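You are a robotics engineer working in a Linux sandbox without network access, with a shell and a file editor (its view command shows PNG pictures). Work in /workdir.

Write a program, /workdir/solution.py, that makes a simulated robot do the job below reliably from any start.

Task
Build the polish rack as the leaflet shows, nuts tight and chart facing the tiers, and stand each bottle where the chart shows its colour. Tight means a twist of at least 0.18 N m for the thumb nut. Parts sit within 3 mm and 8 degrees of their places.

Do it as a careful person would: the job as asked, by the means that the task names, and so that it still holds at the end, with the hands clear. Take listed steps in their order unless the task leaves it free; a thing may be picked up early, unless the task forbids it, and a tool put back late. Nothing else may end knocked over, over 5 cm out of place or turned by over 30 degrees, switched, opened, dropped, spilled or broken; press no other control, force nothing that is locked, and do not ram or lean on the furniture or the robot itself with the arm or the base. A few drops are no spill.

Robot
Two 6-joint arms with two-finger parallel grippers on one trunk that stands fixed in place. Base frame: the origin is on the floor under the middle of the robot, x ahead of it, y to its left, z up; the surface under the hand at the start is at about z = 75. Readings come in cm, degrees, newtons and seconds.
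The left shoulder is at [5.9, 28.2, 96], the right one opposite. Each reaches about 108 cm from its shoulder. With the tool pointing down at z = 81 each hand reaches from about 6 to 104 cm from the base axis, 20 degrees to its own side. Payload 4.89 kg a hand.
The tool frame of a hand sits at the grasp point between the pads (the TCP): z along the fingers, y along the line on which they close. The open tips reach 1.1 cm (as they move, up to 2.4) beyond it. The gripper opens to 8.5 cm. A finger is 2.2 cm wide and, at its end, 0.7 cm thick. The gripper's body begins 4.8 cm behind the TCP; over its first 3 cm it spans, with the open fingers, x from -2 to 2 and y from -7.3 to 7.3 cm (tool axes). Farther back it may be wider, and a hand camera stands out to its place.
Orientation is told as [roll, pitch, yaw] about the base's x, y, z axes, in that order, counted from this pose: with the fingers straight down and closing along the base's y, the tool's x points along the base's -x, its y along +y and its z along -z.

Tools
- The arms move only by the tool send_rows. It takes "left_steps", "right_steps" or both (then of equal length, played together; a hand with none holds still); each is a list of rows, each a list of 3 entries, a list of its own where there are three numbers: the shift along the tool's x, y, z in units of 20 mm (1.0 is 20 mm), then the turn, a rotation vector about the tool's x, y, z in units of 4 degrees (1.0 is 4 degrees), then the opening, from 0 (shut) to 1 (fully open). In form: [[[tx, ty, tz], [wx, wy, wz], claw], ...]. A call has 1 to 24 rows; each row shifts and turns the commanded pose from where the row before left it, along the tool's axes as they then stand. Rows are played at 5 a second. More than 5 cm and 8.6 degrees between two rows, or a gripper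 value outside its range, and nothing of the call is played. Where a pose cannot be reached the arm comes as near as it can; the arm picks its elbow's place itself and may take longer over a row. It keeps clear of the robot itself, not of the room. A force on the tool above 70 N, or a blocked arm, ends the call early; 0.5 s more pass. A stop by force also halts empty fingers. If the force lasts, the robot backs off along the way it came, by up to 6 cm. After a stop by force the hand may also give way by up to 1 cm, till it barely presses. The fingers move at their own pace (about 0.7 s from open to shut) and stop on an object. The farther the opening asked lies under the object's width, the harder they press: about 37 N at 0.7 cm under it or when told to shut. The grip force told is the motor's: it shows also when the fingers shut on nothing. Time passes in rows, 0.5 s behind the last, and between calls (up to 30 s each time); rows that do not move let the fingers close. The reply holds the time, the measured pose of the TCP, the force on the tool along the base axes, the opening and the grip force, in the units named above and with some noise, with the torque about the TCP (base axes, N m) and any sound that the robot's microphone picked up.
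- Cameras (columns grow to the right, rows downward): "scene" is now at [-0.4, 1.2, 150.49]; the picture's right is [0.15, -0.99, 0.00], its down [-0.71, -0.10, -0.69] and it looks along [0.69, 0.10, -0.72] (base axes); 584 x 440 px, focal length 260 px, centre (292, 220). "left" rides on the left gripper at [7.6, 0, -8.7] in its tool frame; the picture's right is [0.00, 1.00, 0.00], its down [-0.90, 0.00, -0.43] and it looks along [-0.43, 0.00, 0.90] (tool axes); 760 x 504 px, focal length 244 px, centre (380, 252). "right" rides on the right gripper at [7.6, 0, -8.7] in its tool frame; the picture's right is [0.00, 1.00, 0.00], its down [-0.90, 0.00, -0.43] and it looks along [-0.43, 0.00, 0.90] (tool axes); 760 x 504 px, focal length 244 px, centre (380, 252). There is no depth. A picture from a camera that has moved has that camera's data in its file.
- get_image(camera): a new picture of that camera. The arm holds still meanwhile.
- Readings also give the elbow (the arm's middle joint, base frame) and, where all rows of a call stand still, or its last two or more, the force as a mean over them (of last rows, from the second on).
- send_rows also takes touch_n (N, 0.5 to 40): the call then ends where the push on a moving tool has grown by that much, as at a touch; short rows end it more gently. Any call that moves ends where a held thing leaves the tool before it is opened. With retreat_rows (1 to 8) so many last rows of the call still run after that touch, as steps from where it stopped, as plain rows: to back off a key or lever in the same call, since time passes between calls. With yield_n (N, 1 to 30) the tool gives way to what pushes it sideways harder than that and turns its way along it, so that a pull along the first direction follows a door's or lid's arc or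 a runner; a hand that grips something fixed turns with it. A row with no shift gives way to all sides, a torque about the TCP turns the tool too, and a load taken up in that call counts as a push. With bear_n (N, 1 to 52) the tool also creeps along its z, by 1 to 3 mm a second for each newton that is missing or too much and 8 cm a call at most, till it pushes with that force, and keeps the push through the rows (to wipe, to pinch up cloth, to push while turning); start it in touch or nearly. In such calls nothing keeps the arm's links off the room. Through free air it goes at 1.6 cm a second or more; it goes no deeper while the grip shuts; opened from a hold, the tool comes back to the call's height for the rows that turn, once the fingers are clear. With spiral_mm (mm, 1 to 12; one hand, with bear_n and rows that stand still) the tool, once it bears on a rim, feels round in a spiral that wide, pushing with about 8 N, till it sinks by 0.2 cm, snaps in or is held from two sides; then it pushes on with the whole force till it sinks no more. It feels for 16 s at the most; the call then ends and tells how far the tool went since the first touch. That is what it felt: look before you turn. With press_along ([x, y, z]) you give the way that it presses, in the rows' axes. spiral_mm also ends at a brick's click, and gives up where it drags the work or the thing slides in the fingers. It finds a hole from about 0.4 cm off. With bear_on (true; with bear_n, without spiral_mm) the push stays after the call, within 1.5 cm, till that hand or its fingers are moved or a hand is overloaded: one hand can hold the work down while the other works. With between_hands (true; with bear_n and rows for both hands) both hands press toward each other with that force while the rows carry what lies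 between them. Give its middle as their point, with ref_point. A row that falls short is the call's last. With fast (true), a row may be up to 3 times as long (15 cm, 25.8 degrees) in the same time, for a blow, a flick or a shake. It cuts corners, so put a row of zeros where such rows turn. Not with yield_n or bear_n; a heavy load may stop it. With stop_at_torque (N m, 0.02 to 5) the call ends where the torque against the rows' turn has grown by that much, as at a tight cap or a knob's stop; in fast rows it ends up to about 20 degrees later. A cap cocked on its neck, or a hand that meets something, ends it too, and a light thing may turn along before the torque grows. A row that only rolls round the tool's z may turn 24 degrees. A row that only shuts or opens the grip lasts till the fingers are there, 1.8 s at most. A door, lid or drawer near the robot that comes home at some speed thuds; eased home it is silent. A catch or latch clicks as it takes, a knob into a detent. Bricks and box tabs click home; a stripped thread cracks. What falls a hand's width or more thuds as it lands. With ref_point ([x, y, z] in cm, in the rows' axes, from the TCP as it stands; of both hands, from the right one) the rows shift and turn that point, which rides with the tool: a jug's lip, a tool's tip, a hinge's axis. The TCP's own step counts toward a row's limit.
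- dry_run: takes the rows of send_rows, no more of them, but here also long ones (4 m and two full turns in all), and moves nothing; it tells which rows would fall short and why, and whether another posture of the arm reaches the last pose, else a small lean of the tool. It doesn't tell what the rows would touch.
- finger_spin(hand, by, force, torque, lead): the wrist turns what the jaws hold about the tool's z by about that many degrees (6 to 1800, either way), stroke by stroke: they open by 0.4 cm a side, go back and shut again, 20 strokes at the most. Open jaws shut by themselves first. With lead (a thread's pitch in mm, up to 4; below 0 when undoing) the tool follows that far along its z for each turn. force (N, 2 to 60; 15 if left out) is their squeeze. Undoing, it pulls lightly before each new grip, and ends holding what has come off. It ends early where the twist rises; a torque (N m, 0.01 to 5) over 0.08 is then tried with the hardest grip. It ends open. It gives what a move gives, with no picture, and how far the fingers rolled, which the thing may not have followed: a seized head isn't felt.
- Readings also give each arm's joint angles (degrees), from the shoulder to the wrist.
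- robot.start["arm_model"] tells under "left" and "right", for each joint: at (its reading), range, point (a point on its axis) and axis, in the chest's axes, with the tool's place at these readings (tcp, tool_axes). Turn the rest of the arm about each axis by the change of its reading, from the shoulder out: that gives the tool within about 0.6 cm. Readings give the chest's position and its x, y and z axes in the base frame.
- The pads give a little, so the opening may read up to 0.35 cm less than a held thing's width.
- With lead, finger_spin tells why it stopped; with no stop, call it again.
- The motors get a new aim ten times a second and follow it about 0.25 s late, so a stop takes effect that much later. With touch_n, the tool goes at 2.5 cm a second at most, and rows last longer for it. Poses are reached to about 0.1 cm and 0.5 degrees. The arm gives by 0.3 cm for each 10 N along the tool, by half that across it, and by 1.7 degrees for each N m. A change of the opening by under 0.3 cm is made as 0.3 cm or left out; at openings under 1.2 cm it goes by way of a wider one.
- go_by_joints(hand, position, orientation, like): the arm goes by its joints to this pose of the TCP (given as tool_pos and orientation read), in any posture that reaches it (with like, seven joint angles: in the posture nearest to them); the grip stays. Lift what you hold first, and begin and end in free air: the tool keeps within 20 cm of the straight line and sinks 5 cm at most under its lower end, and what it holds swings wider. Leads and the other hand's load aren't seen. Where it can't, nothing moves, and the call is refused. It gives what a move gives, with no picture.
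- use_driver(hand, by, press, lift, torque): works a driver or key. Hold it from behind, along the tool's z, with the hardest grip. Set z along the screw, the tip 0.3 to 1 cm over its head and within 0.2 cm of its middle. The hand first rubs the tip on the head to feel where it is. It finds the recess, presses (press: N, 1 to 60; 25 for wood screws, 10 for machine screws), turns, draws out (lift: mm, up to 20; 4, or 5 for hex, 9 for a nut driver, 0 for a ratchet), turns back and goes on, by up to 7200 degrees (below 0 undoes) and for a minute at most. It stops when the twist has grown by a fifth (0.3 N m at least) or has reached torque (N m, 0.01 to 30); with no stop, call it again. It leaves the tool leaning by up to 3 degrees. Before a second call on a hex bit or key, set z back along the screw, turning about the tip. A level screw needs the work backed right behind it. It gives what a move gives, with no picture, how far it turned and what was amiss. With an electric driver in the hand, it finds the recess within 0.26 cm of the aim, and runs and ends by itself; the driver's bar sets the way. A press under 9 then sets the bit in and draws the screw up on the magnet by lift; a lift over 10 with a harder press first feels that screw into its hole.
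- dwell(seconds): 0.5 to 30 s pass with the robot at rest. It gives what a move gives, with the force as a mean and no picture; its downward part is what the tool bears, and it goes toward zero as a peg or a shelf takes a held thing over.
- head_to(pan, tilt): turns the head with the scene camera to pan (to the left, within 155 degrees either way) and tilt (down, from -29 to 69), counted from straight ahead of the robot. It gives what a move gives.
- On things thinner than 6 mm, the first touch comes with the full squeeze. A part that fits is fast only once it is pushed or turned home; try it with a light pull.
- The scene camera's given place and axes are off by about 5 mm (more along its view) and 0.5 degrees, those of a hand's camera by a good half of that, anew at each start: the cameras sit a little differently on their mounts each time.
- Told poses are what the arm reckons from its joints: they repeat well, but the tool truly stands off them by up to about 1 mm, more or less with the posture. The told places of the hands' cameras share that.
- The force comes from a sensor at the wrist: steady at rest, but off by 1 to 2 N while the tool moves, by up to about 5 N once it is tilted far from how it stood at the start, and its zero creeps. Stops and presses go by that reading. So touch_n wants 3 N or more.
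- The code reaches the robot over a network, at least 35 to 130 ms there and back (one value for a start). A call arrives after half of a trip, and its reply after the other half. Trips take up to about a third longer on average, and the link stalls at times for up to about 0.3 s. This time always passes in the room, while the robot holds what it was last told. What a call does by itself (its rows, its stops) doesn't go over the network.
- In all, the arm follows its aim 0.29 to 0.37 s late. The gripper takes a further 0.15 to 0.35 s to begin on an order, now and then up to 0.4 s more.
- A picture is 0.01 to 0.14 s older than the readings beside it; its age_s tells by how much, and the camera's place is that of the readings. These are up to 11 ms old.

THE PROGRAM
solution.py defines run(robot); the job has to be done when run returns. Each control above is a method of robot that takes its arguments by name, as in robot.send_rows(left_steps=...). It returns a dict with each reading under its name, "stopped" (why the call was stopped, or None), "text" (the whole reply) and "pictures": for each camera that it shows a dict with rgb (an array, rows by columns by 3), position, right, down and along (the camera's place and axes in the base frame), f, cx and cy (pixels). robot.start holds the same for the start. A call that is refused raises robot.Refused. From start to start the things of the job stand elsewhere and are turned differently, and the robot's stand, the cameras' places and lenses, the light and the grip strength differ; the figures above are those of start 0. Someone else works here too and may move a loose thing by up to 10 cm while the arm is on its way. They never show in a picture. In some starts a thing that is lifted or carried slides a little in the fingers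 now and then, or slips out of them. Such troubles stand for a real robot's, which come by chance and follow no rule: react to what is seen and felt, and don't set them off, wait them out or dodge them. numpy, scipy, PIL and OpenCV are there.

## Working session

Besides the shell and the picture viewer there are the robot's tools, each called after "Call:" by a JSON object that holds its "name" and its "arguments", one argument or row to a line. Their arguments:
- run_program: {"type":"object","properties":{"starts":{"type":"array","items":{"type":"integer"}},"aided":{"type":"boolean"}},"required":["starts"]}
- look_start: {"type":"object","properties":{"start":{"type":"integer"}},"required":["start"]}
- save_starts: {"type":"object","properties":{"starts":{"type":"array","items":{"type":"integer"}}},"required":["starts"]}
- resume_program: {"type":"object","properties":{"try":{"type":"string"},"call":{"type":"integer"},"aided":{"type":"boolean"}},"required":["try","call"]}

Start 0 reads:
time: 0.0
left_tool_pos: [57.12, 28.01, 104.77]
left_orientation: [0.0, 0.0, -0.1]
left_ft_force: [0.0, 0.0, 0.0]
left_ft_torque: [0.0, 0.0, 0.0]
left_gripper_width: 8.53
left_grip_force: 0.1
left_joint angles: [0.7, 4.3, 0.0, 99.5, 103.9, 90.0, 0.6]
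left_elbow: [9.2, 41.3, 138.39]
right_tool_pos: [51.43, -22.26, 101.18]
right_orientation: [0.0, 0.0, 0.0]
right_ft_force: [0.0, 0.0, 0.0]
right_ft_torque: [0.0, 0.0, 0.0]
right_gripper_width: 8.53
right_grip_force: 0.1
right_joint angles: [7.8, 1.0, 0.0, 108.5, 109.5, 90.0, 7.8]
right_elbow: [6.7, -41.21, 138.49]
chest position: [-0.01, 0.0, 95.98]
chest axes: [[1.0, -0.0002, 0.0], [0.0002, 1.0, 0.0], [0.0, 0.0, 1.0]]
head pan, tilt: [8.4, 46.1]
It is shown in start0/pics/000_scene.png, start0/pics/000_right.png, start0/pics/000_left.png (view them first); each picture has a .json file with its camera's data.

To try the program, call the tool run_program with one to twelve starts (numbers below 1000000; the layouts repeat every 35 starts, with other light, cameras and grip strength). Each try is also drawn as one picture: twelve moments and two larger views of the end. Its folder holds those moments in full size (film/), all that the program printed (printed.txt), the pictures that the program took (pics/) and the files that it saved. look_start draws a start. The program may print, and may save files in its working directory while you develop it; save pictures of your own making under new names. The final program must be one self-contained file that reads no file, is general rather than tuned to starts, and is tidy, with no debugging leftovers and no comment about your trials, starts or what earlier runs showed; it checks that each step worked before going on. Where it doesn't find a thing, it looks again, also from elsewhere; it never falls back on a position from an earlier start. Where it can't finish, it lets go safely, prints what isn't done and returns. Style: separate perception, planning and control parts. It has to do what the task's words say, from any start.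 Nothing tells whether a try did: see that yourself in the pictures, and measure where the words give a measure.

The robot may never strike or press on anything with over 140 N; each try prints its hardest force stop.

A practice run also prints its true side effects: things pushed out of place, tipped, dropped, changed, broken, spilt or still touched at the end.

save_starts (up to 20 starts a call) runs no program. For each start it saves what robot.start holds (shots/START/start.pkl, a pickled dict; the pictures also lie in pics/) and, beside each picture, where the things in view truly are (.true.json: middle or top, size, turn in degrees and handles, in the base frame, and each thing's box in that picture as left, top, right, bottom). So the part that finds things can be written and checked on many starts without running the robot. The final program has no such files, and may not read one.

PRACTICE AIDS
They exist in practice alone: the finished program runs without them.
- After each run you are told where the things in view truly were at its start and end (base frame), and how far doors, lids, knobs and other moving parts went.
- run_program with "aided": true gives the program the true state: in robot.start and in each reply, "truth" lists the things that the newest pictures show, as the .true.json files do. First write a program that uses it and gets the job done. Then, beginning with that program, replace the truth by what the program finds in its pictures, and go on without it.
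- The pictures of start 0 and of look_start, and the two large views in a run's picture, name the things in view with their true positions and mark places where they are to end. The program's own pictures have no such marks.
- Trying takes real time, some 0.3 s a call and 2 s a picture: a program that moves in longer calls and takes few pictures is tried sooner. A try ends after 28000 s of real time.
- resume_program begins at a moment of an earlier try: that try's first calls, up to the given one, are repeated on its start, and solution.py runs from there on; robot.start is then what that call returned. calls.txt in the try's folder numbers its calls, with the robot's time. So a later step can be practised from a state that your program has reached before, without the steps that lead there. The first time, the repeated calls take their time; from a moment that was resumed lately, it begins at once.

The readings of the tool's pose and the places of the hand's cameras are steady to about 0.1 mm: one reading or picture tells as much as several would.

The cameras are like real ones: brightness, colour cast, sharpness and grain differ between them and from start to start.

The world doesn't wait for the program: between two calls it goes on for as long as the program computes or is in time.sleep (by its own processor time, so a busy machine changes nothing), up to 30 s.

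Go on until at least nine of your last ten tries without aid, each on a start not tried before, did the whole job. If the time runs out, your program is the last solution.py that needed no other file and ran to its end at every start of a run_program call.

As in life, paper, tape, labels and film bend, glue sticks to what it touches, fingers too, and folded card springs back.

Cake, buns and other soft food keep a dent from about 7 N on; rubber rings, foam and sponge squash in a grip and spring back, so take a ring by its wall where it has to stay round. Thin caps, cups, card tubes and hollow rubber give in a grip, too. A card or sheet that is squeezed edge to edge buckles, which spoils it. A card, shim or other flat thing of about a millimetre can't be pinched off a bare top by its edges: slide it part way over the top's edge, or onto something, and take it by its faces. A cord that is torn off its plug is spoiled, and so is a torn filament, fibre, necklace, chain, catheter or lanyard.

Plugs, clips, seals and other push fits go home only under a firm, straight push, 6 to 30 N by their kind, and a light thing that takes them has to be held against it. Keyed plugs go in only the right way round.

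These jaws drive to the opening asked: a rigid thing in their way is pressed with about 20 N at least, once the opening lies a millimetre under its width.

```bash
cd /workdir; ls -laR . | head -50; cat start0/pics/*.json; nproc; free -g; python3 -c "import cv2, scipy, numpy; print(cv2.__version__, scipy.__version__, numpy.__version__)"; python3 --version
```

```text
.:
total 16
drwxr-xr-x  4 agent agent 4096 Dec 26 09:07 .
drwxr-xr-x 22 root  root  4096 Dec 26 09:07 ..
drwxr-xr-x  2 agent agent 4096 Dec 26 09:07 pics
drwxr-xr-x  3 agent agent 4096 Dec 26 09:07 start0

./pics:
total 8
drwxr-xr-x 2 agent agent 4096 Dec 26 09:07 .
drwxr-xr-x 4 agent agent 4096 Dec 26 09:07 ..

./start0:
total 12
drwxr-xr-x 3 agent agent 4096 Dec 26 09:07 .
drwxr-xr-x 4 agent agent 4096 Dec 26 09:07 ..
drwxr-xr-x 2 agent agent 4096 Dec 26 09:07 pics

./start0/pics:
total 1480
drwxr-xr-x 2 agent agent   4096 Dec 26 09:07 .
drwxr-xr-x 3 agent agent   4096 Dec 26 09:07 ..
-rw-r--r-- 1 agent agent    189 Jan  1  1970 000_left.json
-rw-r--r-- 1 agent agent 547582 Jan  1  1970 000_left.png
-rw-r--r-- 1 agent agent    191 Jan  1  1970 000_right.json
-rw-r--r-- 1 agent agent 501089 Jan  1  1970 000_right.png
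-rw-r--r-- 1 agent agent    192 Jan  1  1970 000_scene.json
-rw-r--r-- 1 agent agent 438817 Jan  1  1970 000_scene.png
{"position": [49.51, 27.98, 113.54], "right": [0.0019, 1.0, 0.0009], "down": [0.9026, -0.002, 0.4306], "along": [0.4306, 0.0, -0.9026], "f": 243.5, "cx": 380.0, "cy": 252.0, "age_s": 0.043}{"position": [43.83, -22.3, 109.95], "right": [0.0005, 1.0, 0.0007], "down": [0.903, -0.0008, 0.4298], "along": [0.4298, 0.0004, -0.903], "f": 243.5, "cx": 380.0, "cy": 252.0, "age_s": 0.031}{"position": [-0.4, 1.2, 150.49], "right": [0.1455, -0.9894, 0.0], "down": [-0.713, -0.1049, -0.6933], "along": [0.6859, 0.1009, -0.7207], "f": 260.4, "cx": 292.0, "cy": 220.0, "age_s": 0.039}2
               total        used        free      shared  buff/cache   available
Mem:               3           0           3           0           0           3
Swap:              0           0           0
4.12.0 1.16.1 2.3.5
Python 3.13.15
```

View /workdir/start0/pics/000_scene.png

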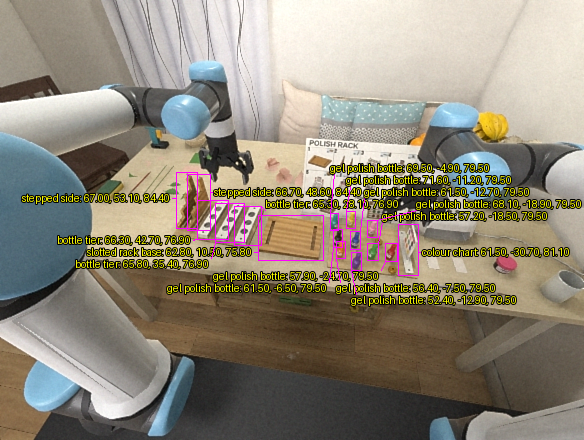

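View /workdir/start0/pics/000_right.png

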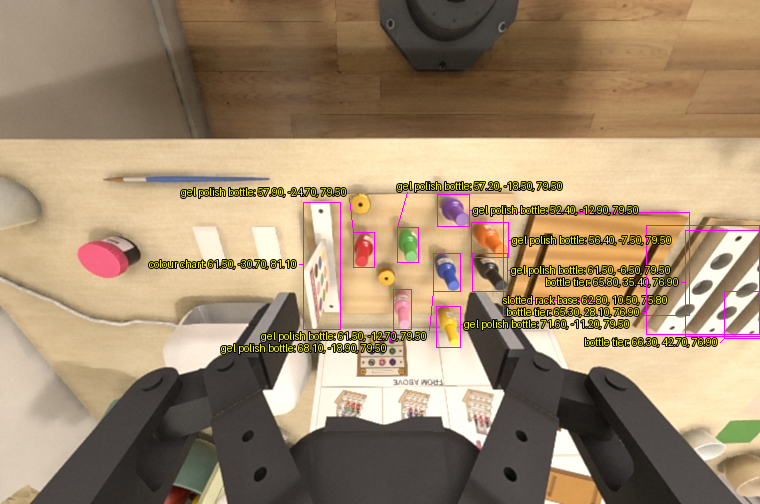

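View /workdir/start0/pics/000_left.png

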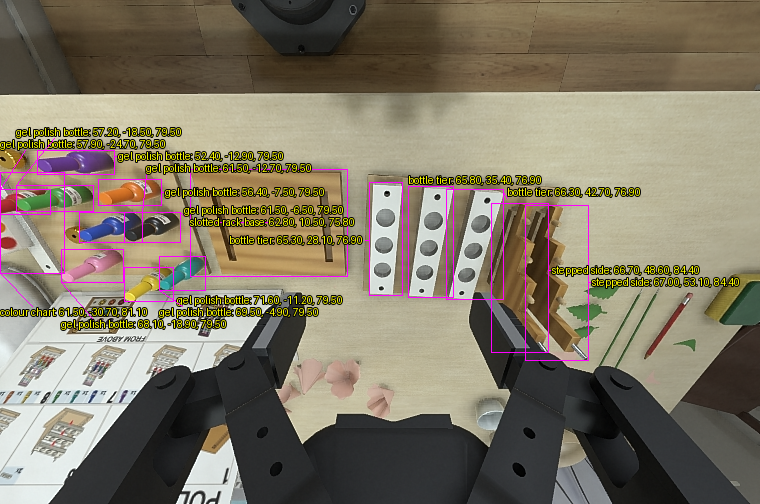

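Call:
{"name": "save_starts", "arguments": {
  "starts": [0,1,2,3,4,5,6,7,8,9,10,11,12,13,14,15,16,17,18,19]
}}

```text
shots/0: start.pkl, pics/000_scene.true.json, pics/000_right.true.json, pics/000_left.true.json
shots/1: start.pkl, pics/000_scene.true.json, pics/000_right.true.json, pics/000_left.true.json
shots/2: start.pkl, pics/000_scene.true.json, pics/000_right.true.json, pics/000_left.true.json
shots/3: start.pkl, pics/000_scene.true.json, pics/000_right.true.json, pics/000_left.true.json
shots/4: start.pkl, pics/000_scene.true.json, pics/000_right.true.json, pics/000_left.true.json
shots/5: start.pkl, pics/000_scene.true.json, pics/000_right.true.json, pics/000_left.true.json
shots/6: start.pkl, pics/000_scene.true.json, pics/000_right.true.json, pics/000_left.true.json
shots/7: start.pkl, pics/000_scene.true.json, pics/000_right.true.json, pics/000_left.true.json
shots/8: start.pkl, pics/000_scene.true.json, pics/000_right.true.json, pics/000_left.true.json
shots/9: start.pkl, pics/000_scene.true.json, pics/000_right.true.json, pics/000_left.true.json
shots/10: start.pkl, pics/000_scene.true.json, pics/000_right.true.json, pics/000_left.true.json
shots/11: start.pkl, pics/000_scene.true.json, pics/000_right.true.json, pics/000_left.true.json
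shots/12: start.pkl, pics/000_scene.true.json, pics/000_right.true.json, pics/000_left.true.json
shots/13: start.pkl, pics/000_scene.true.json, pics/000_right.true.json, pics/000_left.true.json
shots/14: start.pkl, pics/000_scene.true.json, pics/000_right.true.json, pics/000_left.true.json
shots/15: start.pkl, pics/000_scene.true.json, pics/000_right.true.json, pics/000_left.true.json
shots/16: start.pkl, pics/000_scene.true.json, pics/000_right.true.json, pics/000_left.true.json
shots/17: start.pkl, pics/000_scene.true.json, pics/000_right.true.json, pics/000_left.true.json
shots/18: start.pkl, pics/000_scene.true.json, pics/000_right.true.json, pics/000_left.true.json
shots/19: start.pkl, pics/000_scene.true.json, pics/000_right.true.json, pics/000_left.true.json
```

Call:
{"name": "save_starts", "arguments": {
  "starts": [20,21,22,23,24,25,26,27,28,29,30,31,32,33,34]
}}

```text
shots/20: start.pkl, pics/000_scene.true.json, pics/000_right.true.json, pics/000_left.true.json
shots/21: start.pkl, pics/000_scene.true.json, pics/000_right.true.json, pics/000_left.true.json
shots/22: start.pkl, pics/000_scene.true.json, pics/000_right.true.json, pics/000_left.true.json
shots/23: start.pkl, pics/000_scene.true.json, pics/000_right.true.json, pics/000_left.true.json
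shots/24: start.pkl, pics/000_scene.true.json, pics/000_right.true.json, pics/000_left.true.json
shots/25: start.pkl, pics/000_scene.true.json, pics/000_right.true.json, pics/000_left.true.json
shots/26: start.pkl, pics/000_scene.true.json, pics/000_right.true.json, pics/000_left.true.json
shots/27: start.pkl, pics/000_scene.true.json, pics/000_right.true.json, pics/000_left.true.json
shots/28: start.pkl, pics/000_scene.true.json, pics/000_right.true.json, pics/000_left.true.json
shots/29: start.pkl, pics/000_scene.true.json, pics/000_right.true.json, pics/000_left.true.json
shots/30: start.pkl, pics/000_scene.true.json, pics/000_right.true.json, pics/000_left.true.json
shots/31: start.pkl, pics/000_scene.true.json, pics/000_right.true.json, pics/000_left.true.json
shots/32: start.pkl, pics/000_scene.true.json, pics/000_right.true.json, pics/000_left.true.json
shots/33: start.pkl, pics/000_scene.true.json, pics/000_right.true.json, pics/000_left.true.json
shots/34: start.pkl, pics/000_scene.true.json, pics/000_right.true.json, pics/000_left.true.json
```

```bash
cd /workdir; ls -R shots/0; cat shots/0/pics/000_scene.true.json; echo; python3 -c "
import pickle
d=pickle.load(open('shots/0/start.pkl','rb'))
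for k,v in d.items():
    if k=='pictures':
        for c,p in v.items(): print(c,{a:(b if a!='rgb' else b.shape) for a,b in p.items()})
    else: print(k,repr(v))
"
```

```text
shots/0:
pics
start.pkl

shots/0/pics:
000_left.json
000_left.png
000_left.true.json
000_right.json
000_right.png
000_right.true.json
000_scene.json
000_scene.png
000_scene.true.json
{"time_s": 0.0, "things": [{"name": "slotted rack base", "centre": [62.8, 10.5, 75.8], "size": [22.0, 17.6, 1.6], "yaw": -91.0, "tilt": 0, "foot_top_z": [75.0, 76.6], "box": [258, 215, 323, 260]}, {"name": "stepped side", "centre": [67.0, 53.1, 84.4], "size": [1.2, 16.4, 16.3], "yaw": -94.0, "tilt": 0, "foot_top_z": [76.3, 92.6], "box": [176, 172, 197, 228]}, {"name": "stepped side", "centre": [66.7, 48.6, 84.4], "size": [1.2, 16.4, 16.3], "yaw": -94.0, "tilt": 0, "foot_top_z": [76.3, 92.6], "box": [187, 174, 210, 230]}, {"name": "bottle tier", "centre": [66.3, 42.7, 76.9], "size": [19.0, 4.2, 2.0], "yaw": -5.0, "tilt": 0, "foot_top_z": [75.9, 77.9], "box": [197, 200, 228, 239]}, {"name": "bottle tier", "centre": [65.8, 35.4, 76.9], "size": [19.0, 4.2, 2.0], "yaw": -4.0, "tilt": 0, "foot_top_z": [75.9, 77.9], "box": [215, 203, 244, 242]}, {"name": "bottle tier", "centre": [65.3, 28.1, 76.9], "size": [19.0, 4.2, 2.0], "yaw": -3.0, "tilt": 0, "foot_top_z": [75.9, 77.9], "box": [234, 206, 261, 245]}, {"name": "gel polish bottle", "centre": [57.9, -24.7, 79.5], "size": [2.8, 2.8, 7.2], "yaw": -156.0, "tilt": 0, "foot_top_z": [75.9, 83.1], "box": [385, 243, 397, 261]}, {"name": "gel polish bottle", "centre": [56.4, -7.5, 79.5], "size": [2.8, 2.8, 7.2], "yaw": -132.0, "tilt": 0, "foot_top_z": [75.9, 83.1], "box": [336, 241, 345, 258]}, {"name": "gel polish bottle", "centre": [71.6, -11.2, 79.5], "size": [2.8, 2.8, 7.2], "yaw":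 -141.0, "tilt": 0, "foot_top_z": [75.9, 83.1], "box": [346, 211, 355, 228]}, {"name": "gel polish bottle", "centre": [57.2, -18.5, 79.5], "size": [2.8, 2.8, 7.2], "yaw": -172.0, "tilt": 0, "foot_top_z": [75.9, 83.1], "box": [367, 243, 378, 260]}, {"name": "gel polish bottle", "centre": [69.5, -4.9, 79.5], "size": [2.8, 2.8, 7.2], "yaw": -23.0, "tilt": 0, "foot_top_z": [75.9, 83.1], "box": [330, 213, 338, 230]}, {"name": "gel polish bottle", "centre": [61.5, -12.7, 79.5], "size": [2.8, 2.8, 7.2], "yaw": -98.0, "tilt": 0, "foot_top_z": [75.9, 83.1], "box": [350, 231, 360, 249]}, {"name": "gel polish bottle", "centre": [52.4, -12.9, 79.5], "size": [2.8, 2.8, 7.2], "yaw": 59.0, "tilt": 0, "foot_top_z": [75.9, 83.1], "box": [351, 252, 361, 270]}, {"name": "gel polish bottle", "centre": [68.1, -18.9, 79.5], "size": [2.8, 2.8, 7.2], "yaw": -74.0, "tilt": 0, "foot_top_z": [75.9, 83.1], "box": [367, 220, 377, 237]}, {"name": "gel polish bottle", "centre": [61.5, -6.5, 79.5], "size": [2.8, 2.8, 7.2], "yaw": -110.0, "tilt": 0, "foot_top_z": [75.9, 83.1], "box": [333, 229, 342, 247]}, {"name": "colour chart", "centre": [61.5, -30.7, 81.1], "size": [19.0, 2.6, 10.5], "yaw": 180.0, "tilt": 0, "foot_top_z": [75.9, 86.4], "box": [398, 224, 418, 275]}]}
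stopped None
text 'time: 0.0\nleft_tool_pos: [57.12, 28.01, 104.77]\nleft_orientation: [0.0, 0.0, -0.1]\nleft_ft_force: [0.0, 0.0, 0.0]\nleft_ft_torque: [0.0, 0.0, 0.0]\nleft_gripper_width: 8.53\nleft_grip_force: 0.1\nleft_joint angles: [0.7, 4.3, 0.0, 99.5, 103.9, 90.0, 0.6]\nleft_elbow: [9.2, 41.3, 138.39]\nright_tool_pos: [51.43, -22.26, 101.18]\nright_orientation: [0.0, 0.0, 0.0]\nright_ft_force: [0.0, 0.0, 0.0]\nright_ft_torque: [0.0, 0.0, 0.0]\nright_gripper_width: 8.53\nright_grip_force: 0.1\nright_joint angles: [7.8, 1.0, 0.0, 108.5, 109.5, 90.0, 7.8]\nright_elbow: [6.7, -41.21, 138.49]\nchest position: [-0.01, 0.0, 95.98]\nchest axes: [[1.0, -0.0002, 0.0], [0.0002, 1.0, 0.0], [0.0, 0.0, 1.0]]\nhead pan, tilt: [8.4, 46.1]'
time 0.0
left_tool_pos [57.12, 28.01, 104.77]
left_orientation [0.0, 0.0, -0.1]
left_ft_force [0.0, 0.0, 0.0]
left_ft_torque [0.0, 0.0, 0.0]
left_gripper_width 8.53
left_grip_force 0.1
left_joint angles [0.7, 4.3, 0.0, 99.5, 103.9, 90.0, 0.6]
left_elbow [9.2, 41.3, 138.39]
right_tool_pos [51.43, -22.26, 101.18]
right_orientation [0.0, 0.0, 0.0]
right_ft_force [0.0, 0.0, 0.0]
right_ft_torque [0.0, 0.0, 0.0]
right_gripper_width 8.53
right_grip_force 0.1
right_joint angles [7.8, 1.0, 0.0, 108.5, 109.5, 90.0, 7.8]
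right_elbow [6.7, -41.21, 138.49]
chest position [-0.01, 0.0, 95.98]
chest axes [[1.0, -0.0002, 0.0], [0.0002, 1.0, 0.0], [0.0, 0.0, 1.0]]
head pan, tilt [8.4, 46.1]
scene {'position': array([ -0.4 ,   1.2 , 150.49]), 'right': array([ 0.1455, -0.9894,  0.    ]), 'down': array([-0.713 , -0.1049, -0.6933]), 'along': array([ 0.6859,  0.1009, -0.7207]), 'f': 260.4, 'cx': 292.0, 'cy': 220.0, 'age_s': 0.039, 'rgb': (440, 584, 3)}
right {'position': array([ 43.83, -22.3 , 109.95]), 'right': array([5.e-04, 1.e+00, 7.e-04]), 'down': array([ 9.030e-01, -8.000e-04,  4.298e-01]), 'along': array([ 4.298e-01,  4.000e-04, -9.030e-01]), 'f': 243.5, 'cx': 380.0, 'cy': 252.0, 'age_s': 0.031, 'rgb': (504, 760, 3)}
left {'position': array([ 49.51,  27.98, 113.54]), 'right': array([1.9e-03, 1.0e+00, 9.0e-04]), 'down': array([ 0.9026, -0.002 ,  0.4306]), 'along': array([ 0.4306,  0.    , -0.9026]), 'f': 243.5, 'cx': 380.0, 'cy': 252.0, 'age_s': 0.043, 'rgb': (504, 760, 3)}
arm_model {'left': {'at': [0.66, 4.33, 0.0, 99.54, 103.89, 90.02, 0.6], 'range': [[-170.0, 170.0], [-95.0, 112.0], [0.0, 0.0], [2.0, 164.0], [-66.0, 273.0], [-170.0, 170.0], [-175.0, 175.0]], 'point': [[6.0, 42.0, 0.0], [5.84, 28.2, 0.0], [5.84, 28.2, 0.0], [9.2, 41.26, 42.38], [47.26, 40.83, 32.98], [47.11, 28.13, 32.98], [57.11, 28.02, 22.98]], 'axis': [[0.0, 0.0, -1.0], [0.0115, 0.9999, 0.0], [0.0, 0.0, 0.0], [0.0115, 0.9999, 0.0], [-0.0115, -0.9999, 0.0], [0.9999, -0.0115, 0.0003], [-0.0003, -0.0004, 1.0]], 'slides': [False, False, False, False, False, False, False], 'tcp': [57.12, 28.02, 8.78], 'tool_axes': [[-1.0, 0.0011, -0.0003], [0.0011, 1.0, 0.0004], [0.0003, 0.0004, -1.0]]}, 'right': {'at': [7.8, 1.03, 0.0, 108.49, 109.51, 90.0, 7.8], 'range': [[-170.0, 170.0], [-95.0, 112.0], [0.0, 0.0], [2.0, 164.0], [-66.0, 273.0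], [-170.0, 170.0], [-175.0, 175.0]], 'point': [[6.0, -42.0, 0.0], [4.13, -28.33, 0.0], [4.13, -28.33, 0.0], [6.67, -41.2, 42.49], [43.27, -36.19, 29.39], [41.54, -23.6, 29.39], [51.45, -22.25, 19.39]], 'axis': [[0.0, 0.0, 1.0], [-0.1358, 0.9907, 0.0], [0.0, 0.0, 0.0], [-0.1358, 0.9907, 0.0], [0.1358, -0.9907, 0.0], [-0.9907, -0.1358, 0.0002], [-0.0002, 0.0, -1.0]], 'slides': [False, False, False, False, False, False, False], 'tcp': [51.45, -22.25, 5.18], 'tool_axes': [[-1.0, 0.0, 0.0002], [0.0, 1.0, 0.0], [-0.0002, 0.0, -1.0]]}}
```

```bash
cd /workdir; mkdir -p tmp; cat > tools_mont.py <<'E'
import sys, cv2, numpy as np
def mont(files, cols, out, scale=1.0, crop=None):
    ims=[]
    for f in files:
        im=cv2.imread(f) if isinstance(f,str) else f
        if crop: im=im[crop[1]:crop[3],crop[0]:crop[2]]
        im=cv2.resize(im,None,fx=scale,fy=scale,interpolation=cv2.INTER_CUBIC if scale>1 else cv2.INTER_AREA)
        ims.append(im)
    h=max(i.shape[0] for i in ims); w=max(i.shape[1] for i in ims)
    rows=(len(ims)+cols-1)//cols
    M=np.zeros((rows*h,cols*w,3),np.uint8)
    for k,i in enumerate(ims):
        r,c=divmod(k,cols); M[r*h:r*h+i.shape[0],c*w:c*w+i.shape[1]]=i
    cv2.imwrite(out,M)
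E
python3 -c "
from tools_mont import *
mont([f'shots/{i}/pics/000_scene.png' for i in range(12)],3,'tmp/m.png',1.0,(0,60,584,380))
"
python3 - <<'E'
import json,pickle
for s in range(35):
    d=pickle.load(open(f'/workdir/shots/{s}/start.pkl','rb'))
    T={}
    for c in ['scene','left','right']:
        for t in json.load(open(f'/workdir/shots/{s}/pics/000_{c}.true.json'))['things']:
            T[(t['name'],tuple(t['centre']))]=t
    o=[]
    for n in ['slotted rack base','stepped side','bottle tier','colour chart']:
        o.append(' '.join(f"({t['centre'][0]:.0f},{t['centre'][1]:.0f},{t['yaw']:.0f})" for t in T.values() if t['name']==n))
    b=[t for t in T.values() if t['name']=='slotted rack base'][0]
    names=set(t['name'] for t in T.values())-{'slotted rack base','stepped side','bottle tier','colour chart','gel polish bottle'}
    print(s,b['foot_top_z'],' | '.join(o),sum(t['name']=='gel polish bottle' for t in T.values()),names)
E
```

```text
0 [75.0, 76.6] (63,10,-91) | (67,53,-94) (67,49,-94) | (66,43,-5) (66,35,-4) (65,28,-3) | (62,-31,180) 9 set()
1 [75.0, 76.6] (59,6,-2) | (62,47,-87) (63,42,-87) | (63,37,2) (63,29,3) (73,19,-177) | (62,-36,180) 9 set()
2 [75.0, 76.6] (70,5,-90) | (64,46,-87) (64,42,-87) | (64,36,2) (65,29,3) (71,21,178) | (66,-36,180) 9 set()
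3 [75.0, 76.6] (54,1,1) | (55,42,-88) (55,38,-88) | (58,33,-173) (55,24,2) (65,15,168) | (56,-41,-180) 9 set()
4 [75.0, 76.6] (69,5,-91) | (69,48,-101) (68,44,-101) | (67,38,-12) (66,31,-11) (57,25,170) | (66,-35,-179) 9 set()
5 [75.0, 76.6] (60,11,-4) | (64,50,-91) (64,46,-91) | (64,40,-2) (64,33,-1) (57,26,-2) | (62,-29,-178) 9 set()
6 [75.0, 76.6] (65,9,-89) | (65,51,-88) (65,47,-88) | (65,41,1) (62,34,4) (66,26,3) | (62,-31,180) 9 set()
7 [75.0, 76.6] (64,-0,-13) | (66,42,-90) (66,37,-90) | (64,32,5) (66,24,0) (66,17,1) | (66,-41,180) 9 set()
8 [75.0, 76.6] (74,-0,-92) | (74,42,-87) (74,38,-87) | (75,32,2) (75,25,3) (75,17,4) | (72,-41,180) 9 set()
9 [75.0, 76.6] (52,-0,-93) | (58,43,-94) (57,38,-94) | (57,32,-5) (56,25,-4) (56,18,-3) | (56,-41,180) 9 set()
10 [75.0, 76.6] (61,11,-90) | (66,52,-91) (66,47,-91) | (66,41,-2) (65,34,-1) (65,27,0) | (66,-31,180) 9 set()
11 [75.0, 76.6] (63,0,-85) | (64,43,-93) (64,38,-93) | (63,32,-4) (63,25,-3) (63,18,-2) | (62,-41,180) 9 set()
12 [75.0, 76.6] (70,10,-90) | (72,52,-97) (71,47,-97) | (70,42,-8) (70,34,-7) (65,26,-7) | (66,-31,180) 9 set()
13 [75.0, 76.6] (54,5,-90) | (53,47,-95) (52,43,-95) | (55,37,-177) (51,30,-5) (51,22,-4) | (52,-36,180) 9 set()
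14 [75.0, 76.6] (63,10,-87) | (57,51,-87) (57,47,-87) | (58,41,2) (58,34,3) (59,26,4) | (62,-31,180) 9 set()
15 [75.0, 76.6] (54,15,-90) | (49,58,-90) (49,53,-90) | (49,47,-1) (49,40,0) (49,33,1) | (52,-26,180) 9 set()
16 [75.0, 76.6] (70,10,-90) | (72,52,-86) (72,47,-86) | (72,42,3) (73,34,4) (73,27,5) | (66,-31,180) 9 set()
17 [75.0, 76.6] (60,-4,-179) | (56,36,-88) (56,32,-88) | (60,26,177) (57,19,2) (57,11,3) | (62,-46,180) 9 set()
18 [75.0, 76.6] (70,5,-90) | (68,47,-86) (68,42,-86) | (68,36,3) (68,29,4) (69,22,5) | (66,-35,179) 9 set()
19 [75.0, 76.6] (64,-6,10) | (70,37,-96) (70,33,-96) | (69,27,-7) (68,20,-6) (59,10,168) | (66,-46,180) 9 set()
20 [75.0, 76.6] (54,15,-90) | (54,56,-90) (54,52,-90) | (54,46,-1) (54,38,0) (54,31,1) | (52,-25,-179) 9 set()
21 [75.0, 76.6] (64,0,-90) | (57,42,-86) (57,38,-86) | (64,32,5) (58,25,4) (58,18,5) | (62,-41,180) 9 set()
22 [75.0, 76.6] (66,6,7) | (71,47,-97) (70,43,-97) | (69,37,-8) (68,30,-7) (68,22,-6) | (67,-34,-176) 9 set()
23 [75.0, 76.6] (64,0,-90) | (67,43,-101) (66,38,-101) | (65,32,-12) (64,25,-11) (62,18,-10) | (62,-41,180) 9 set()
24 [75.0, 76.6] (55,10,-93) | (56,52,-93) (55,47,-93) | (60,43,-2) (55,34,-3) (54,27,-2) | (56,-31,180) 9 set()
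25 [75.0, 76.6] (63,-2,172) | (70,41,-90) (70,37,-90) | (70,31,-1) (68,25,-2) (70,16,1) | (66,-41,180) 9 set()
26 [75.0, 76.6] (63,5,-90) | (60,47,-88) (60,42,-88) | (60,36,1) (60,29,2) (63,22,-171) | (62,-36,180) 9 set()
27 [75.0, 76.6] (60,10,-90) | (54,53,-93) (54,48,-93) | (54,42,-4) (53,35,-3) (46,27,-179) | (56,-31,180) 9 set()
28 [75.0, 76.6] (70,10,-90) | (66,51,-90) (66,46,-90) | (66,41,-1) (66,33,0) (66,26,1) | (66,-31,-178) 9 set()
29 [75.0, 76.6] (51,6,-176) | (51,48,-91) (51,43,-91) | (51,38,-2) (51,30,-1) (51,23,0) | (52,-36,180) 9 set()
30 [75.0, 76.6] (70,10,-90) | (68,53,-98) (68,48,-98) | (67,43,-9) (66,35,-8) (65,28,-7) | (66,-31,180) 9 set()
31 [75.0, 76.6] (61,1,-88) | (61,43,-97) (60,39,-97) | (59,33,-8) (59,26,-7) (58,18,-6) | (62,-41,180) 9 set()
32 [75.0, 76.6] (70,0,-90) | (64,42,-84) (64,37,-84) | (64,31,5) (65,24,6) (66,17,7) | (66,-41,180) 9 set()
33 [75.0, 76.6] (54,10,-90) | (52,52,-90) (52,47,-90) | (58,42,-175) (52,34,0) (52,27,1) | (52,-31,180) 9 set()
34 [75.0, 76.6] (64,10,-90) | (58,53,-91) (58,48,-91) | (65,42,-171) (57,35,-1) (57,28,0) | (62,-31,180) 9 set()
```

View /workdir/tmp/m.png

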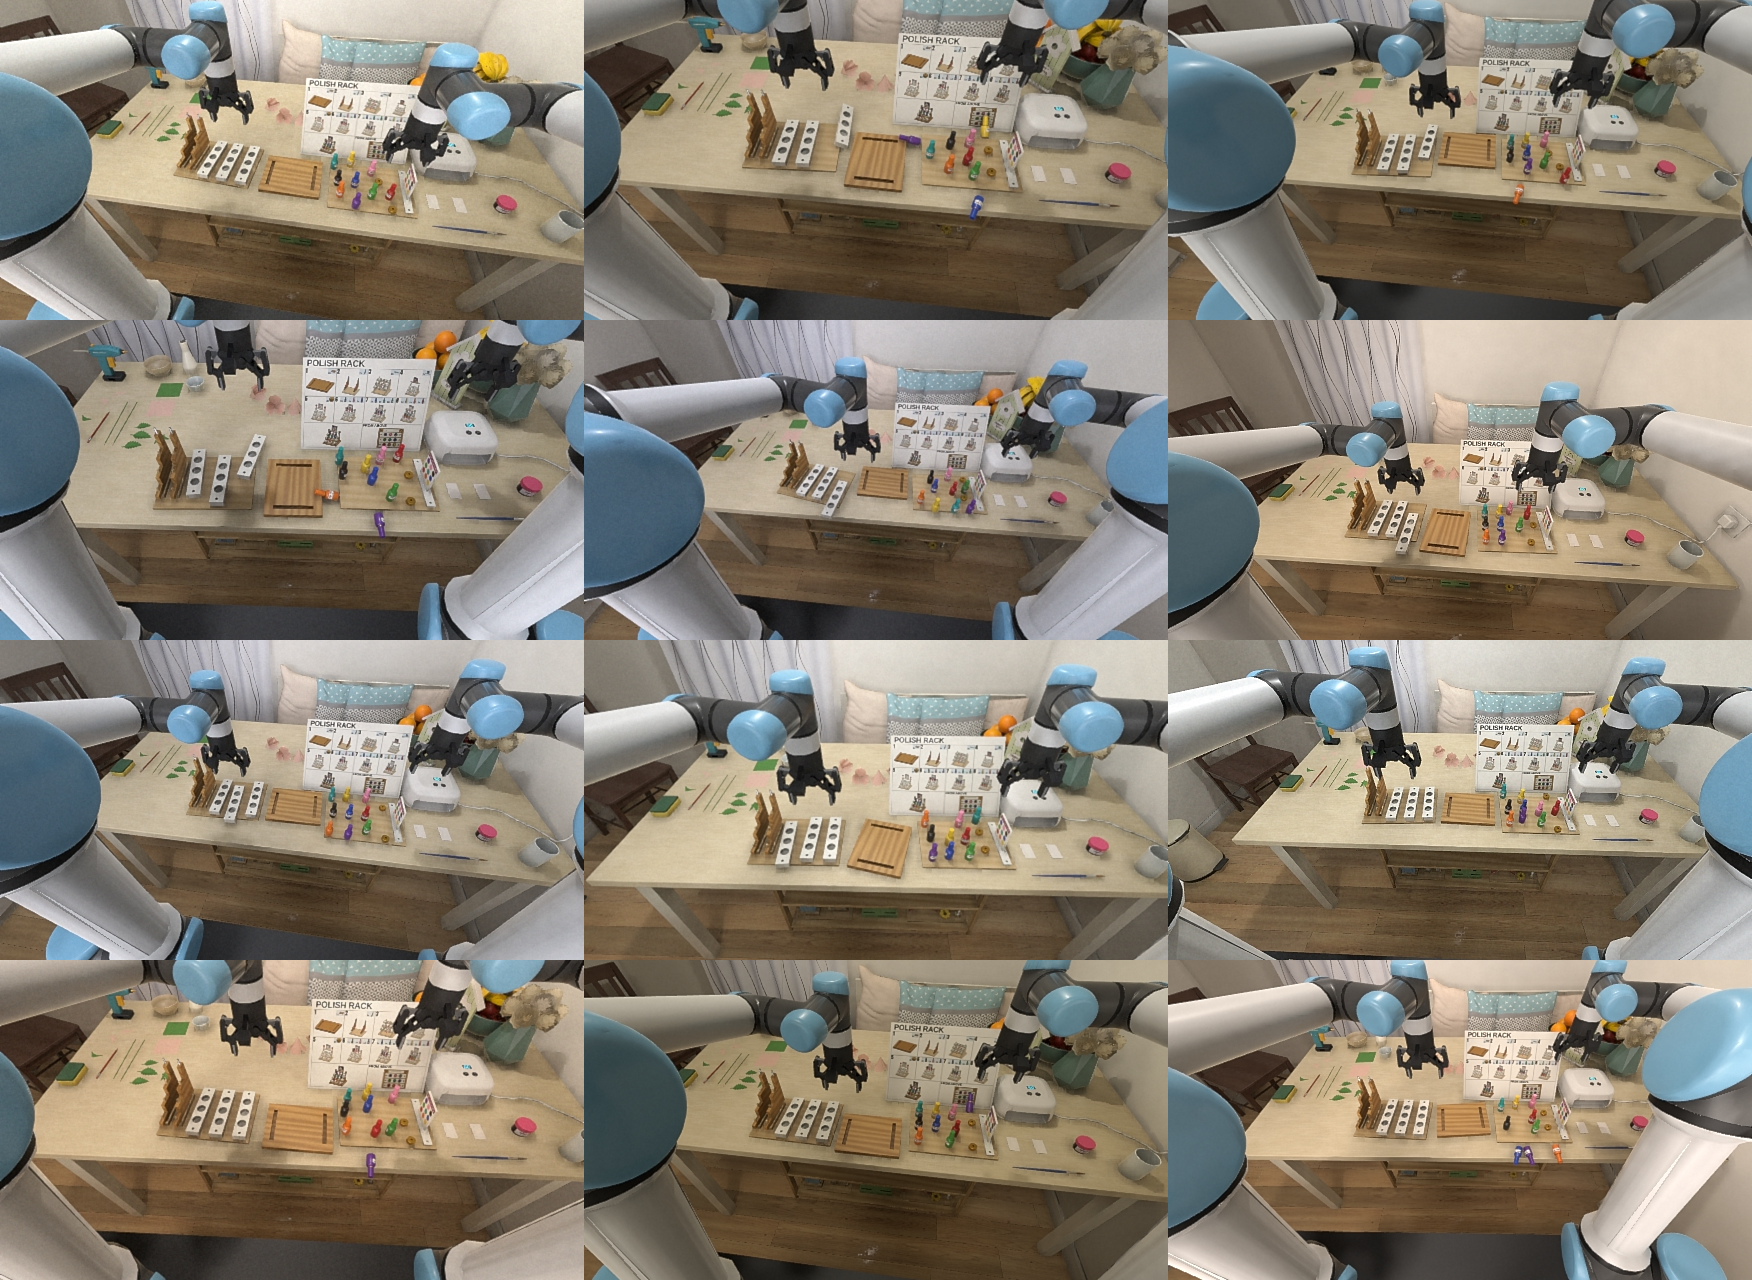

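```bash
cd /workdir; python3 - <<'E'
import json,pickle
for s in range(35):
    T={}
    for c in ['scene','left','right']:
        for t in json.load(open(f'/workdir/shots/{s}/pics/000_{c}.true.json'))['things']:
            T[(t['name'],tuple(t['centre']))]=t
    o=[]
    for t in T.values():
        n=t['name']
        nominal={'slotted rack base':75.0,'stepped side':76.3,'bottle tier':75.9,'colour chart':75.9,'gel polish bottle':75.9}[n]
        if t['tilt']>1 or abs(t['foot_top_z'][0]-nominal)>0.15:
            o.append(f"{n[-6:]}{t['centre']} y{t['yaw']} t{t['tilt']} {t['foot_top_z']}")
    print(s,' | '.join(o))
E
python3 -c "
from tools_mont import *
mont([f'shots/{i}/pics/000_scene.png' for i in range(12,35)],4,'tmp/m.png',1.2,(100,90,500,300))
"
```

```text
0 
1 e tier[72.7, 18.7, 76.8] y-177.0 t25 [75.0, 78.6] | bottle[75.3, -29.9, 78.1] y-42.0 t55 [74.5, 81.7] | bottle[43.9, -23.6, 76.3] y68.0 t92 [74.3, 78.2] | bottle[67.8, -4.1, 77.2] y176.0 t75 [74.7, 79.8]
2 bottle[49.3, -13.9, 76.4] y72.0 t90 [74.7, 78.0]
3 bottle[50.1, -9.1, 77.2] y-12.0 t76 [74.4, 79.9] | bottle[40.1, -24.4, 76.3] y96.0 t92 [74.3, 78.2]
4 
5 
6 
7 
8 
9 bottle[38.9, -22.0, 76.3] y87.0 t92 [74.3, 78.2]
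10 bottle[80.0, -26.1, 78.4] y115.0 t46 [74.5, 82.3]
11 bottle[45.3, -35.9, 76.4] y90.0 t90 [74.4, 78.3] | bottle[44.4, -20.5, 76.4] y71.0 t91 [74.4, 78.3] | bottle[44.4, -25.1, 76.4] y99.0 t90 [74.4, 78.3]
12 bottle[54.8, 1.3, 76.3] y-177.0 t92 [74.3, 78.2] | bottle[49.3, -13.9, 76.3] y-96.0 t92 [74.3, 78.2]
13 bottle[35.1, -29.2, 76.4] y90.0 t90 [74.4, 78.3]
14 bottle[75.0, -24.0, 78.4] y-82.0 t46 [74.7, 82.1]
15 
16 
17 bottle[55.4, -15.0, 77.1] y133.0 t78 [74.7, 79.4]
18 bottle[54.8, -3.5, 76.4] y-5.0 t90 [74.4, 78.3]
19 
20 bottle[34.4, -6.8, 76.3] y112.0 t92 [74.3, 78.2]
21 bottle[75.9, -16.4, 78.2] y-91.0 t53 [74.9, 81.6]
22 bottle[50.0, -11.0, 76.3] y-95.0 t92 [74.3, 78.2] | bottle[49.4, -20.6, 76.4] y90.0 t90 [74.7, 78.0]
23 
24 
25 bottle[49.3, -16.0, 76.4] y90.0 t90 [74.7, 78.0]
26 bottle[44.2, -30.4, 76.3] y-99.0 t92 [74.3, 78.2]
27 
28 bottle[79.5, -5.1, 78.2] y94.0 t53 [74.8, 81.6]
29 bottle[35.3, -16.2, 76.3] y-106.0 t92 [74.3, 78.2] | bottle[64.9, -17.9, 78.4] y-1.0 t48 [74.9, 81.8] | bottle[64.9, -24.1, 78.3] y82.0 t48 [74.7, 82.0]
30 
31 bottle[75.3, -28.8, 78.5] y88.0 t42 [74.9, 82.2] | bottle[45.1, -17.9, 76.3] y-75.0 t92 [74.3, 78.2]
32 bottle[80.3, -15.7, 77.9] y-72.0 t60 [74.4, 81.4] | bottle[49.3, -27.3, 76.3] y-90.0 t92 [74.3, 78.2]
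33 
34 bottle[75.2, -4.1, 78.5] y-3.0 t44 [74.9, 82.1]
```

View /workdir/tmp/m.png

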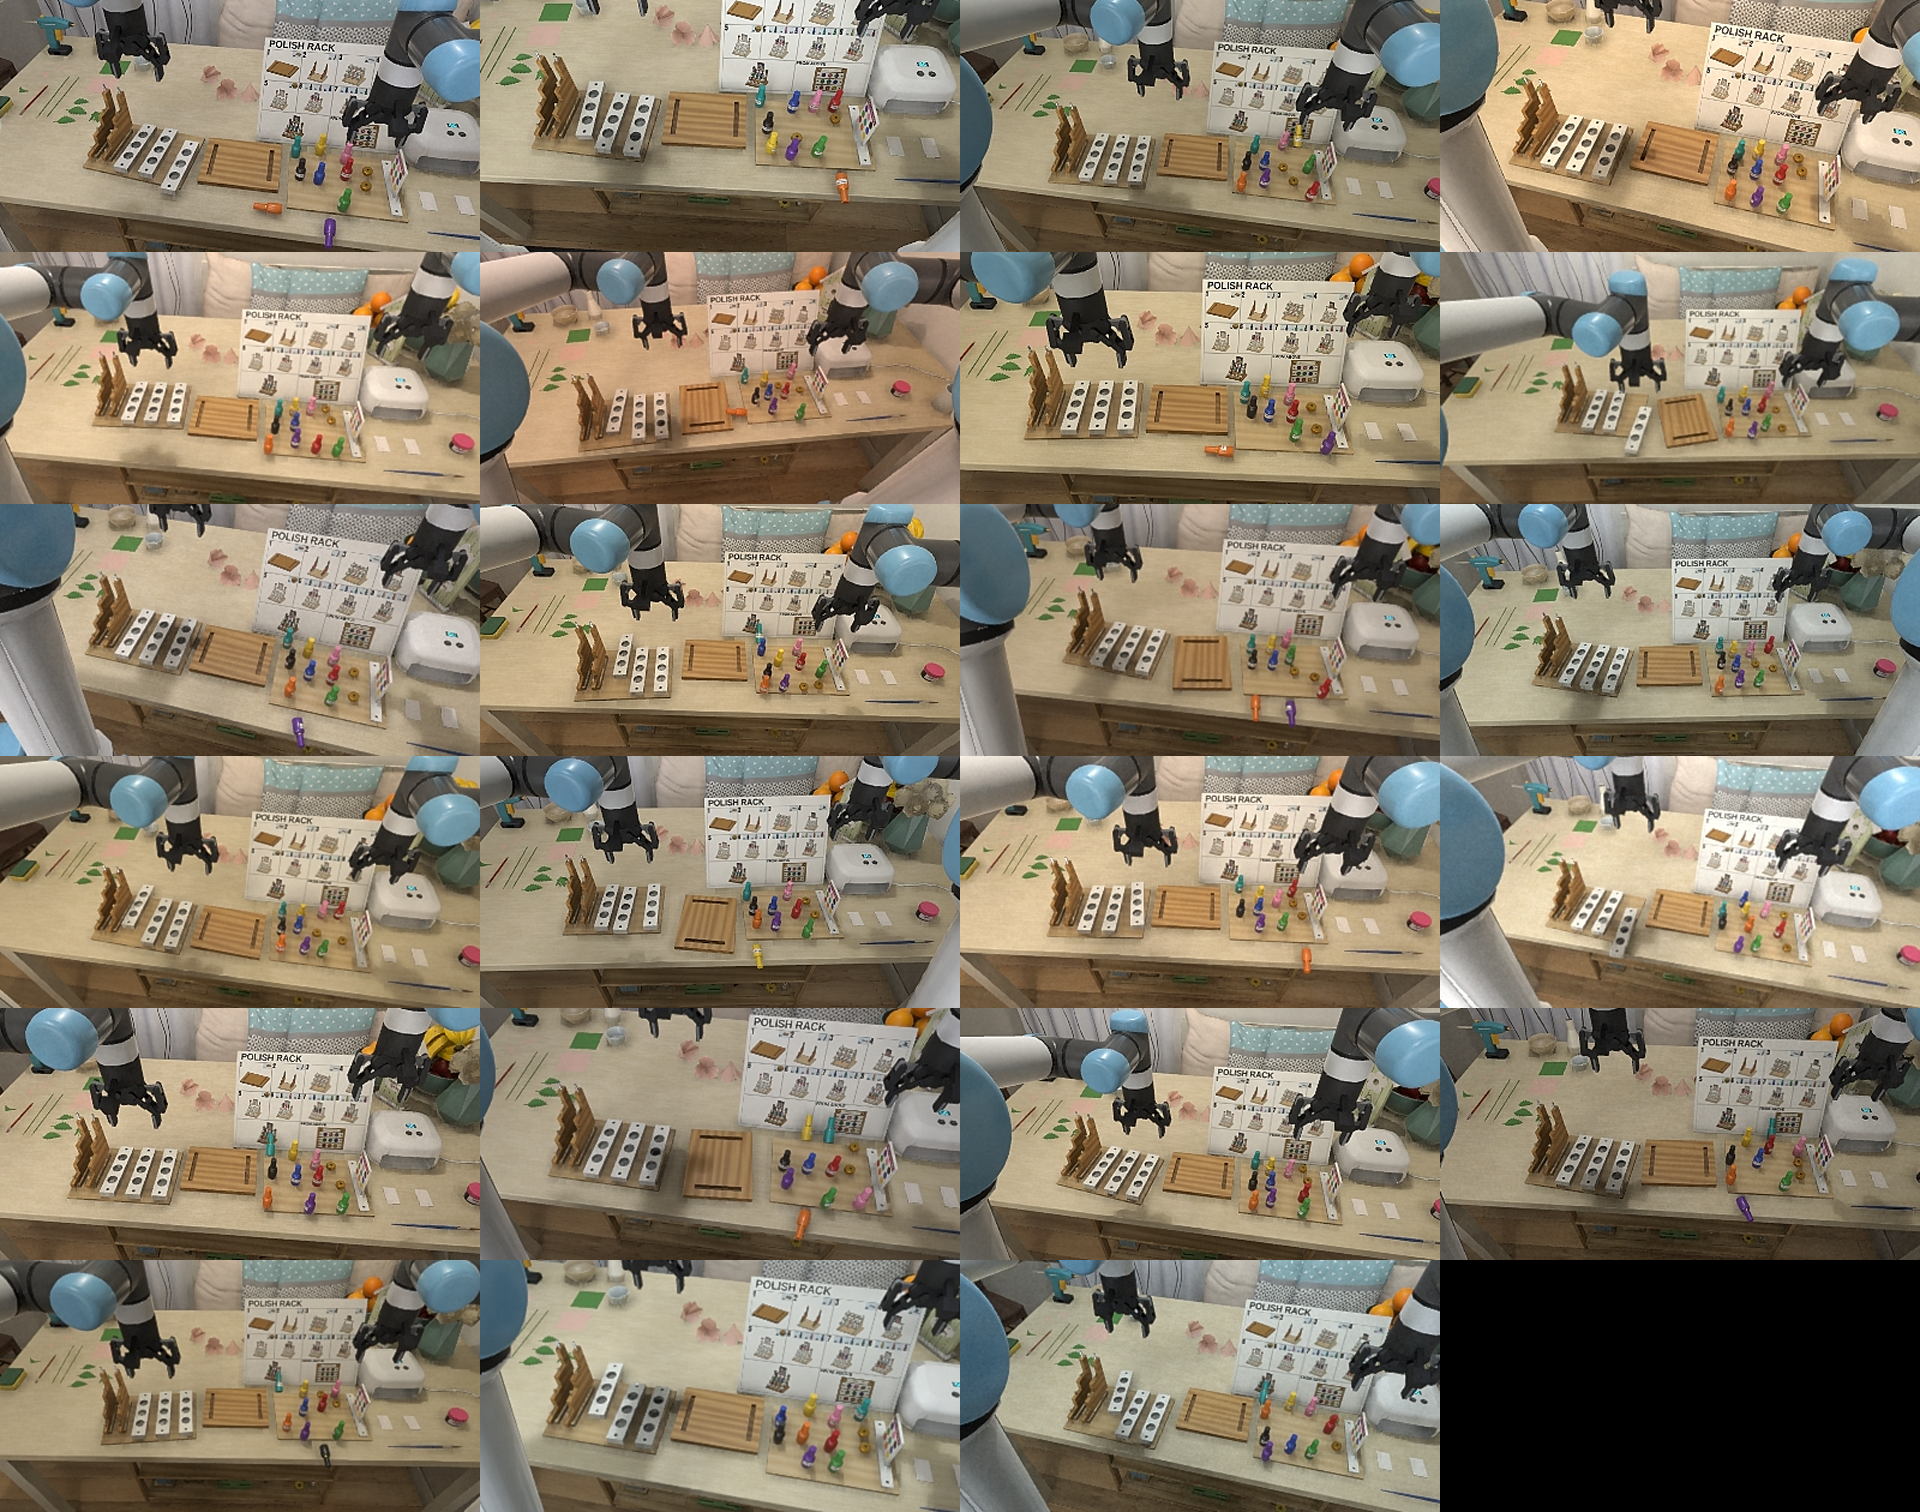

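```bash
cd /workdir; mkdir -p dev; cat > dev/lib0.py <<'E'
import numpy as np, cv2, pickle, time
from scipy.spatial.transform import Rotation as Rot
R0=np.diag([-1.,1.,-1.])
def rpy2R(r): return Rot.from_euler('xyz',r,degrees=True).as_matrix()@R0
def R2rpy(R): return Rot.from_matrix(R@R0).as_euler('xyz',degrees=True)
class Arm:
    def __init__(s,robot,side,st):
        s.r=robot; s.side=side; s.st=st
        s.p=np.array(st['last'][side+'_tool_pos'],float); s.R=rpy2R(st['last'][side+'_orientation']); s.claw=min(1.0,st['last'][side+'_gripper_width']/8.5)
    def meas(s):
        l=s.st['last']; return np.array(l[s.side+'_tool_pos'],float), rpy2R(l[s.side+'_orientation'])
    def sync(s): s.p,s.R=s.meas()
    def rows(s,p,R,claw=None,step=4.0,ang=8.0,n=None):
        p=np.array(p,float); rv=Rot.from_matrix(s.R.T@R).as_rotvec()
        if n is None: n=int(max(1,np.ceil(np.linalg.norm(p-s.p)/step),np.ceil(np.degrees(np.linalg.norm(rv))/ang)))
        if claw is not None: s.claw=claw
        out=[]; Rc=s.R; d=(p-s.p)/n
        for i in range(n):
            out.append([list(map(float,Rc.T@d/2)),list(map(float,np.degrees(rv)/n/4)),float(s.claw)])
            Rc=Rc@Rot.from_rotvec(rv/n).as_matrix()
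        s.p=p; s.R=R.copy(); return out
    def send(s,rows,**kw):
        for i in range(0,len(rows),24):
            r=s.r.send_rows(**{s.side+'_steps':rows[i:i+24]},**kw); s.st['last']=r
            if r['stopped']: print('STOP',r['stopped']); break
        return r
    def go(s,p,R=None,claw=None,step=4.0,ang=8.0,**kw):
        if R is None: R=s.R
        elif np.ndim(R)==1: R=rpy2R(R)
        r=s.send(s.rows(p,R,claw,step,ang),**kw)
        mp,mR=s.meas()
        print(s.side,'t',r['time'],'to',np.round(s.p,2),'err',np.round(mp-s.p,2),np.round(np.degrees(Rot.from_matrix(mR@s.R.T).as_rotvec()),2),'F',r[s.side+'_ft_force'],'w',r[s.side+'_gripper_width'],'pics',list(r.get('pictures',{}).keys()))
        return r
    def grip(s,w):
        s.claw=w/8.5
        r=s.send([[[0,0,0],[0,0,0],float(s.claw)]]); print('grip',r[s.side+'_gripper_width'],r[s.side+'_grip_force'],r['time']); return r
    def look(s):
        r=s.r.get_image(camera=s.side); s.st['last']=r if s.side+'_tool_pos' in r else s.st['last']; return r
CAM=np.array([7.6,0,-8.7])
def campose(c,target,yaw=None,flip=False):
    c=np.array(c,float); a=np.array(target,float)-c; a/=np.linalg.norm(a)
    if yaw is None: right=np.cross([0,0,1],a); right/=np.linalg.norm(right)
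    else:
        right=np.array([-np.sin(np.radians(yaw)),np.cos(np.radians(yaw)),0]); right-=a*(a@right); right/=np.linalg.norm(right)
    down=np.cross(a,right)
    C=np.c_[right,down,a]; Ct=np.c_[[0,1,0],[-0.9028,0,-0.43],[-0.43,0,0.9028]]
    R=Rot.from_matrix(C@Ct.T).as_matrix()
    return c-R@CAM,R
E
cat > dev/e1.py <<'E'
def run(robot):
    st={'last':robot.start}
    L=Arm(robot,'left',st); R=Arm(robot,'right',st)
    r=R.go([55,-14,105],[0,0,0]); print(r['text']); print(r.keys())
    r=R.look(); print(r['text']); print(r.keys())
    R.go([62,-14,100],[0,-40,0]); R.look()
    R.go([70,-14,103],[0,-40,0]); R.look()
    R.go([62,-14,100],[0,0,0])
    L.go([60,40,104],[0,0,0]); L.look()
    L.go([64,35,88],[0,0,0]); L.look()
    L.go([64,35,105],[0,0,0])
    L.go([66,38,100],[0,0,90]); L.look()
    L.go([66,38,92],[0,0,90]); L.look()
    L.go([66,38,105],[0,0,90]);
    L.go([64,12,105],[0,0,0]);
    L.go([64,12,88],[0,0,0]); L.look()
    L.go([64,12,105],[0,0,0]);L.go([60,30,105],[0,0,0])
    R.go([61,-18,100],[0,0,-90]); R.look()
    R.go([61,-22,88],[0,0,-90]); R.look()
    R.go([61,-22,100],[0,0,-90])
    r=robot.head_to(pan=0,tilt=45); print(r['text'], r['pictures'].keys())
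E
cat dev/lib0.py dev/e1.py > solution.py
python3 - <<'E'
import pickle,numpy as np
d=pickle.load(open('/workdir/shots/0/start.pkl','rb'))['pictures']['scene']
def ray(u,v): return d['along']+d['right']*(u-d['cx'])/d['f']+d['down']*(v-d['cy'])/d['f']
for u,v in [(302,213),(400,220)]:
    r=ray(u,v); print(d['position']+r*(75-d['position'][2])/r[2])
for z in (90,95,100):
    r=ray(306,139); print(d['position']+r*(z-d['position'][2])/r[2])
E
```

```text
[76.01379019  8.2670912  75.        ]
[ 77.76578606 -31.21348397  75.        ]
[109.25242211  10.82209383  90.        ]
[100.18874034  10.026748    95.        ]
[ 91.12505856   9.23140217 100.        ]
```

```bash
cd /workdir; python3 - <<'E'
s=open('dev/e1.py').read()
s=s.replace("    R.go([70,-14,103],[0,-40,0]); R.look()\n","""    R.go([77,-3,104],[0,-60,0]); R.look()
    R.go([77,-20,104],[0,-60,0]); R.look()
    R.go([76,-20,96],[0,-60,0]); R.look()
    R.go([76,-3,96],[0,-60,0]); R.look()
    R.go([70,-10,104],[0,-40,0])
""")
open('dev/e1.py','w').write(s)
E
cat dev/lib0.py dev/e1.py > solution.py
```

```text
(no output)
```

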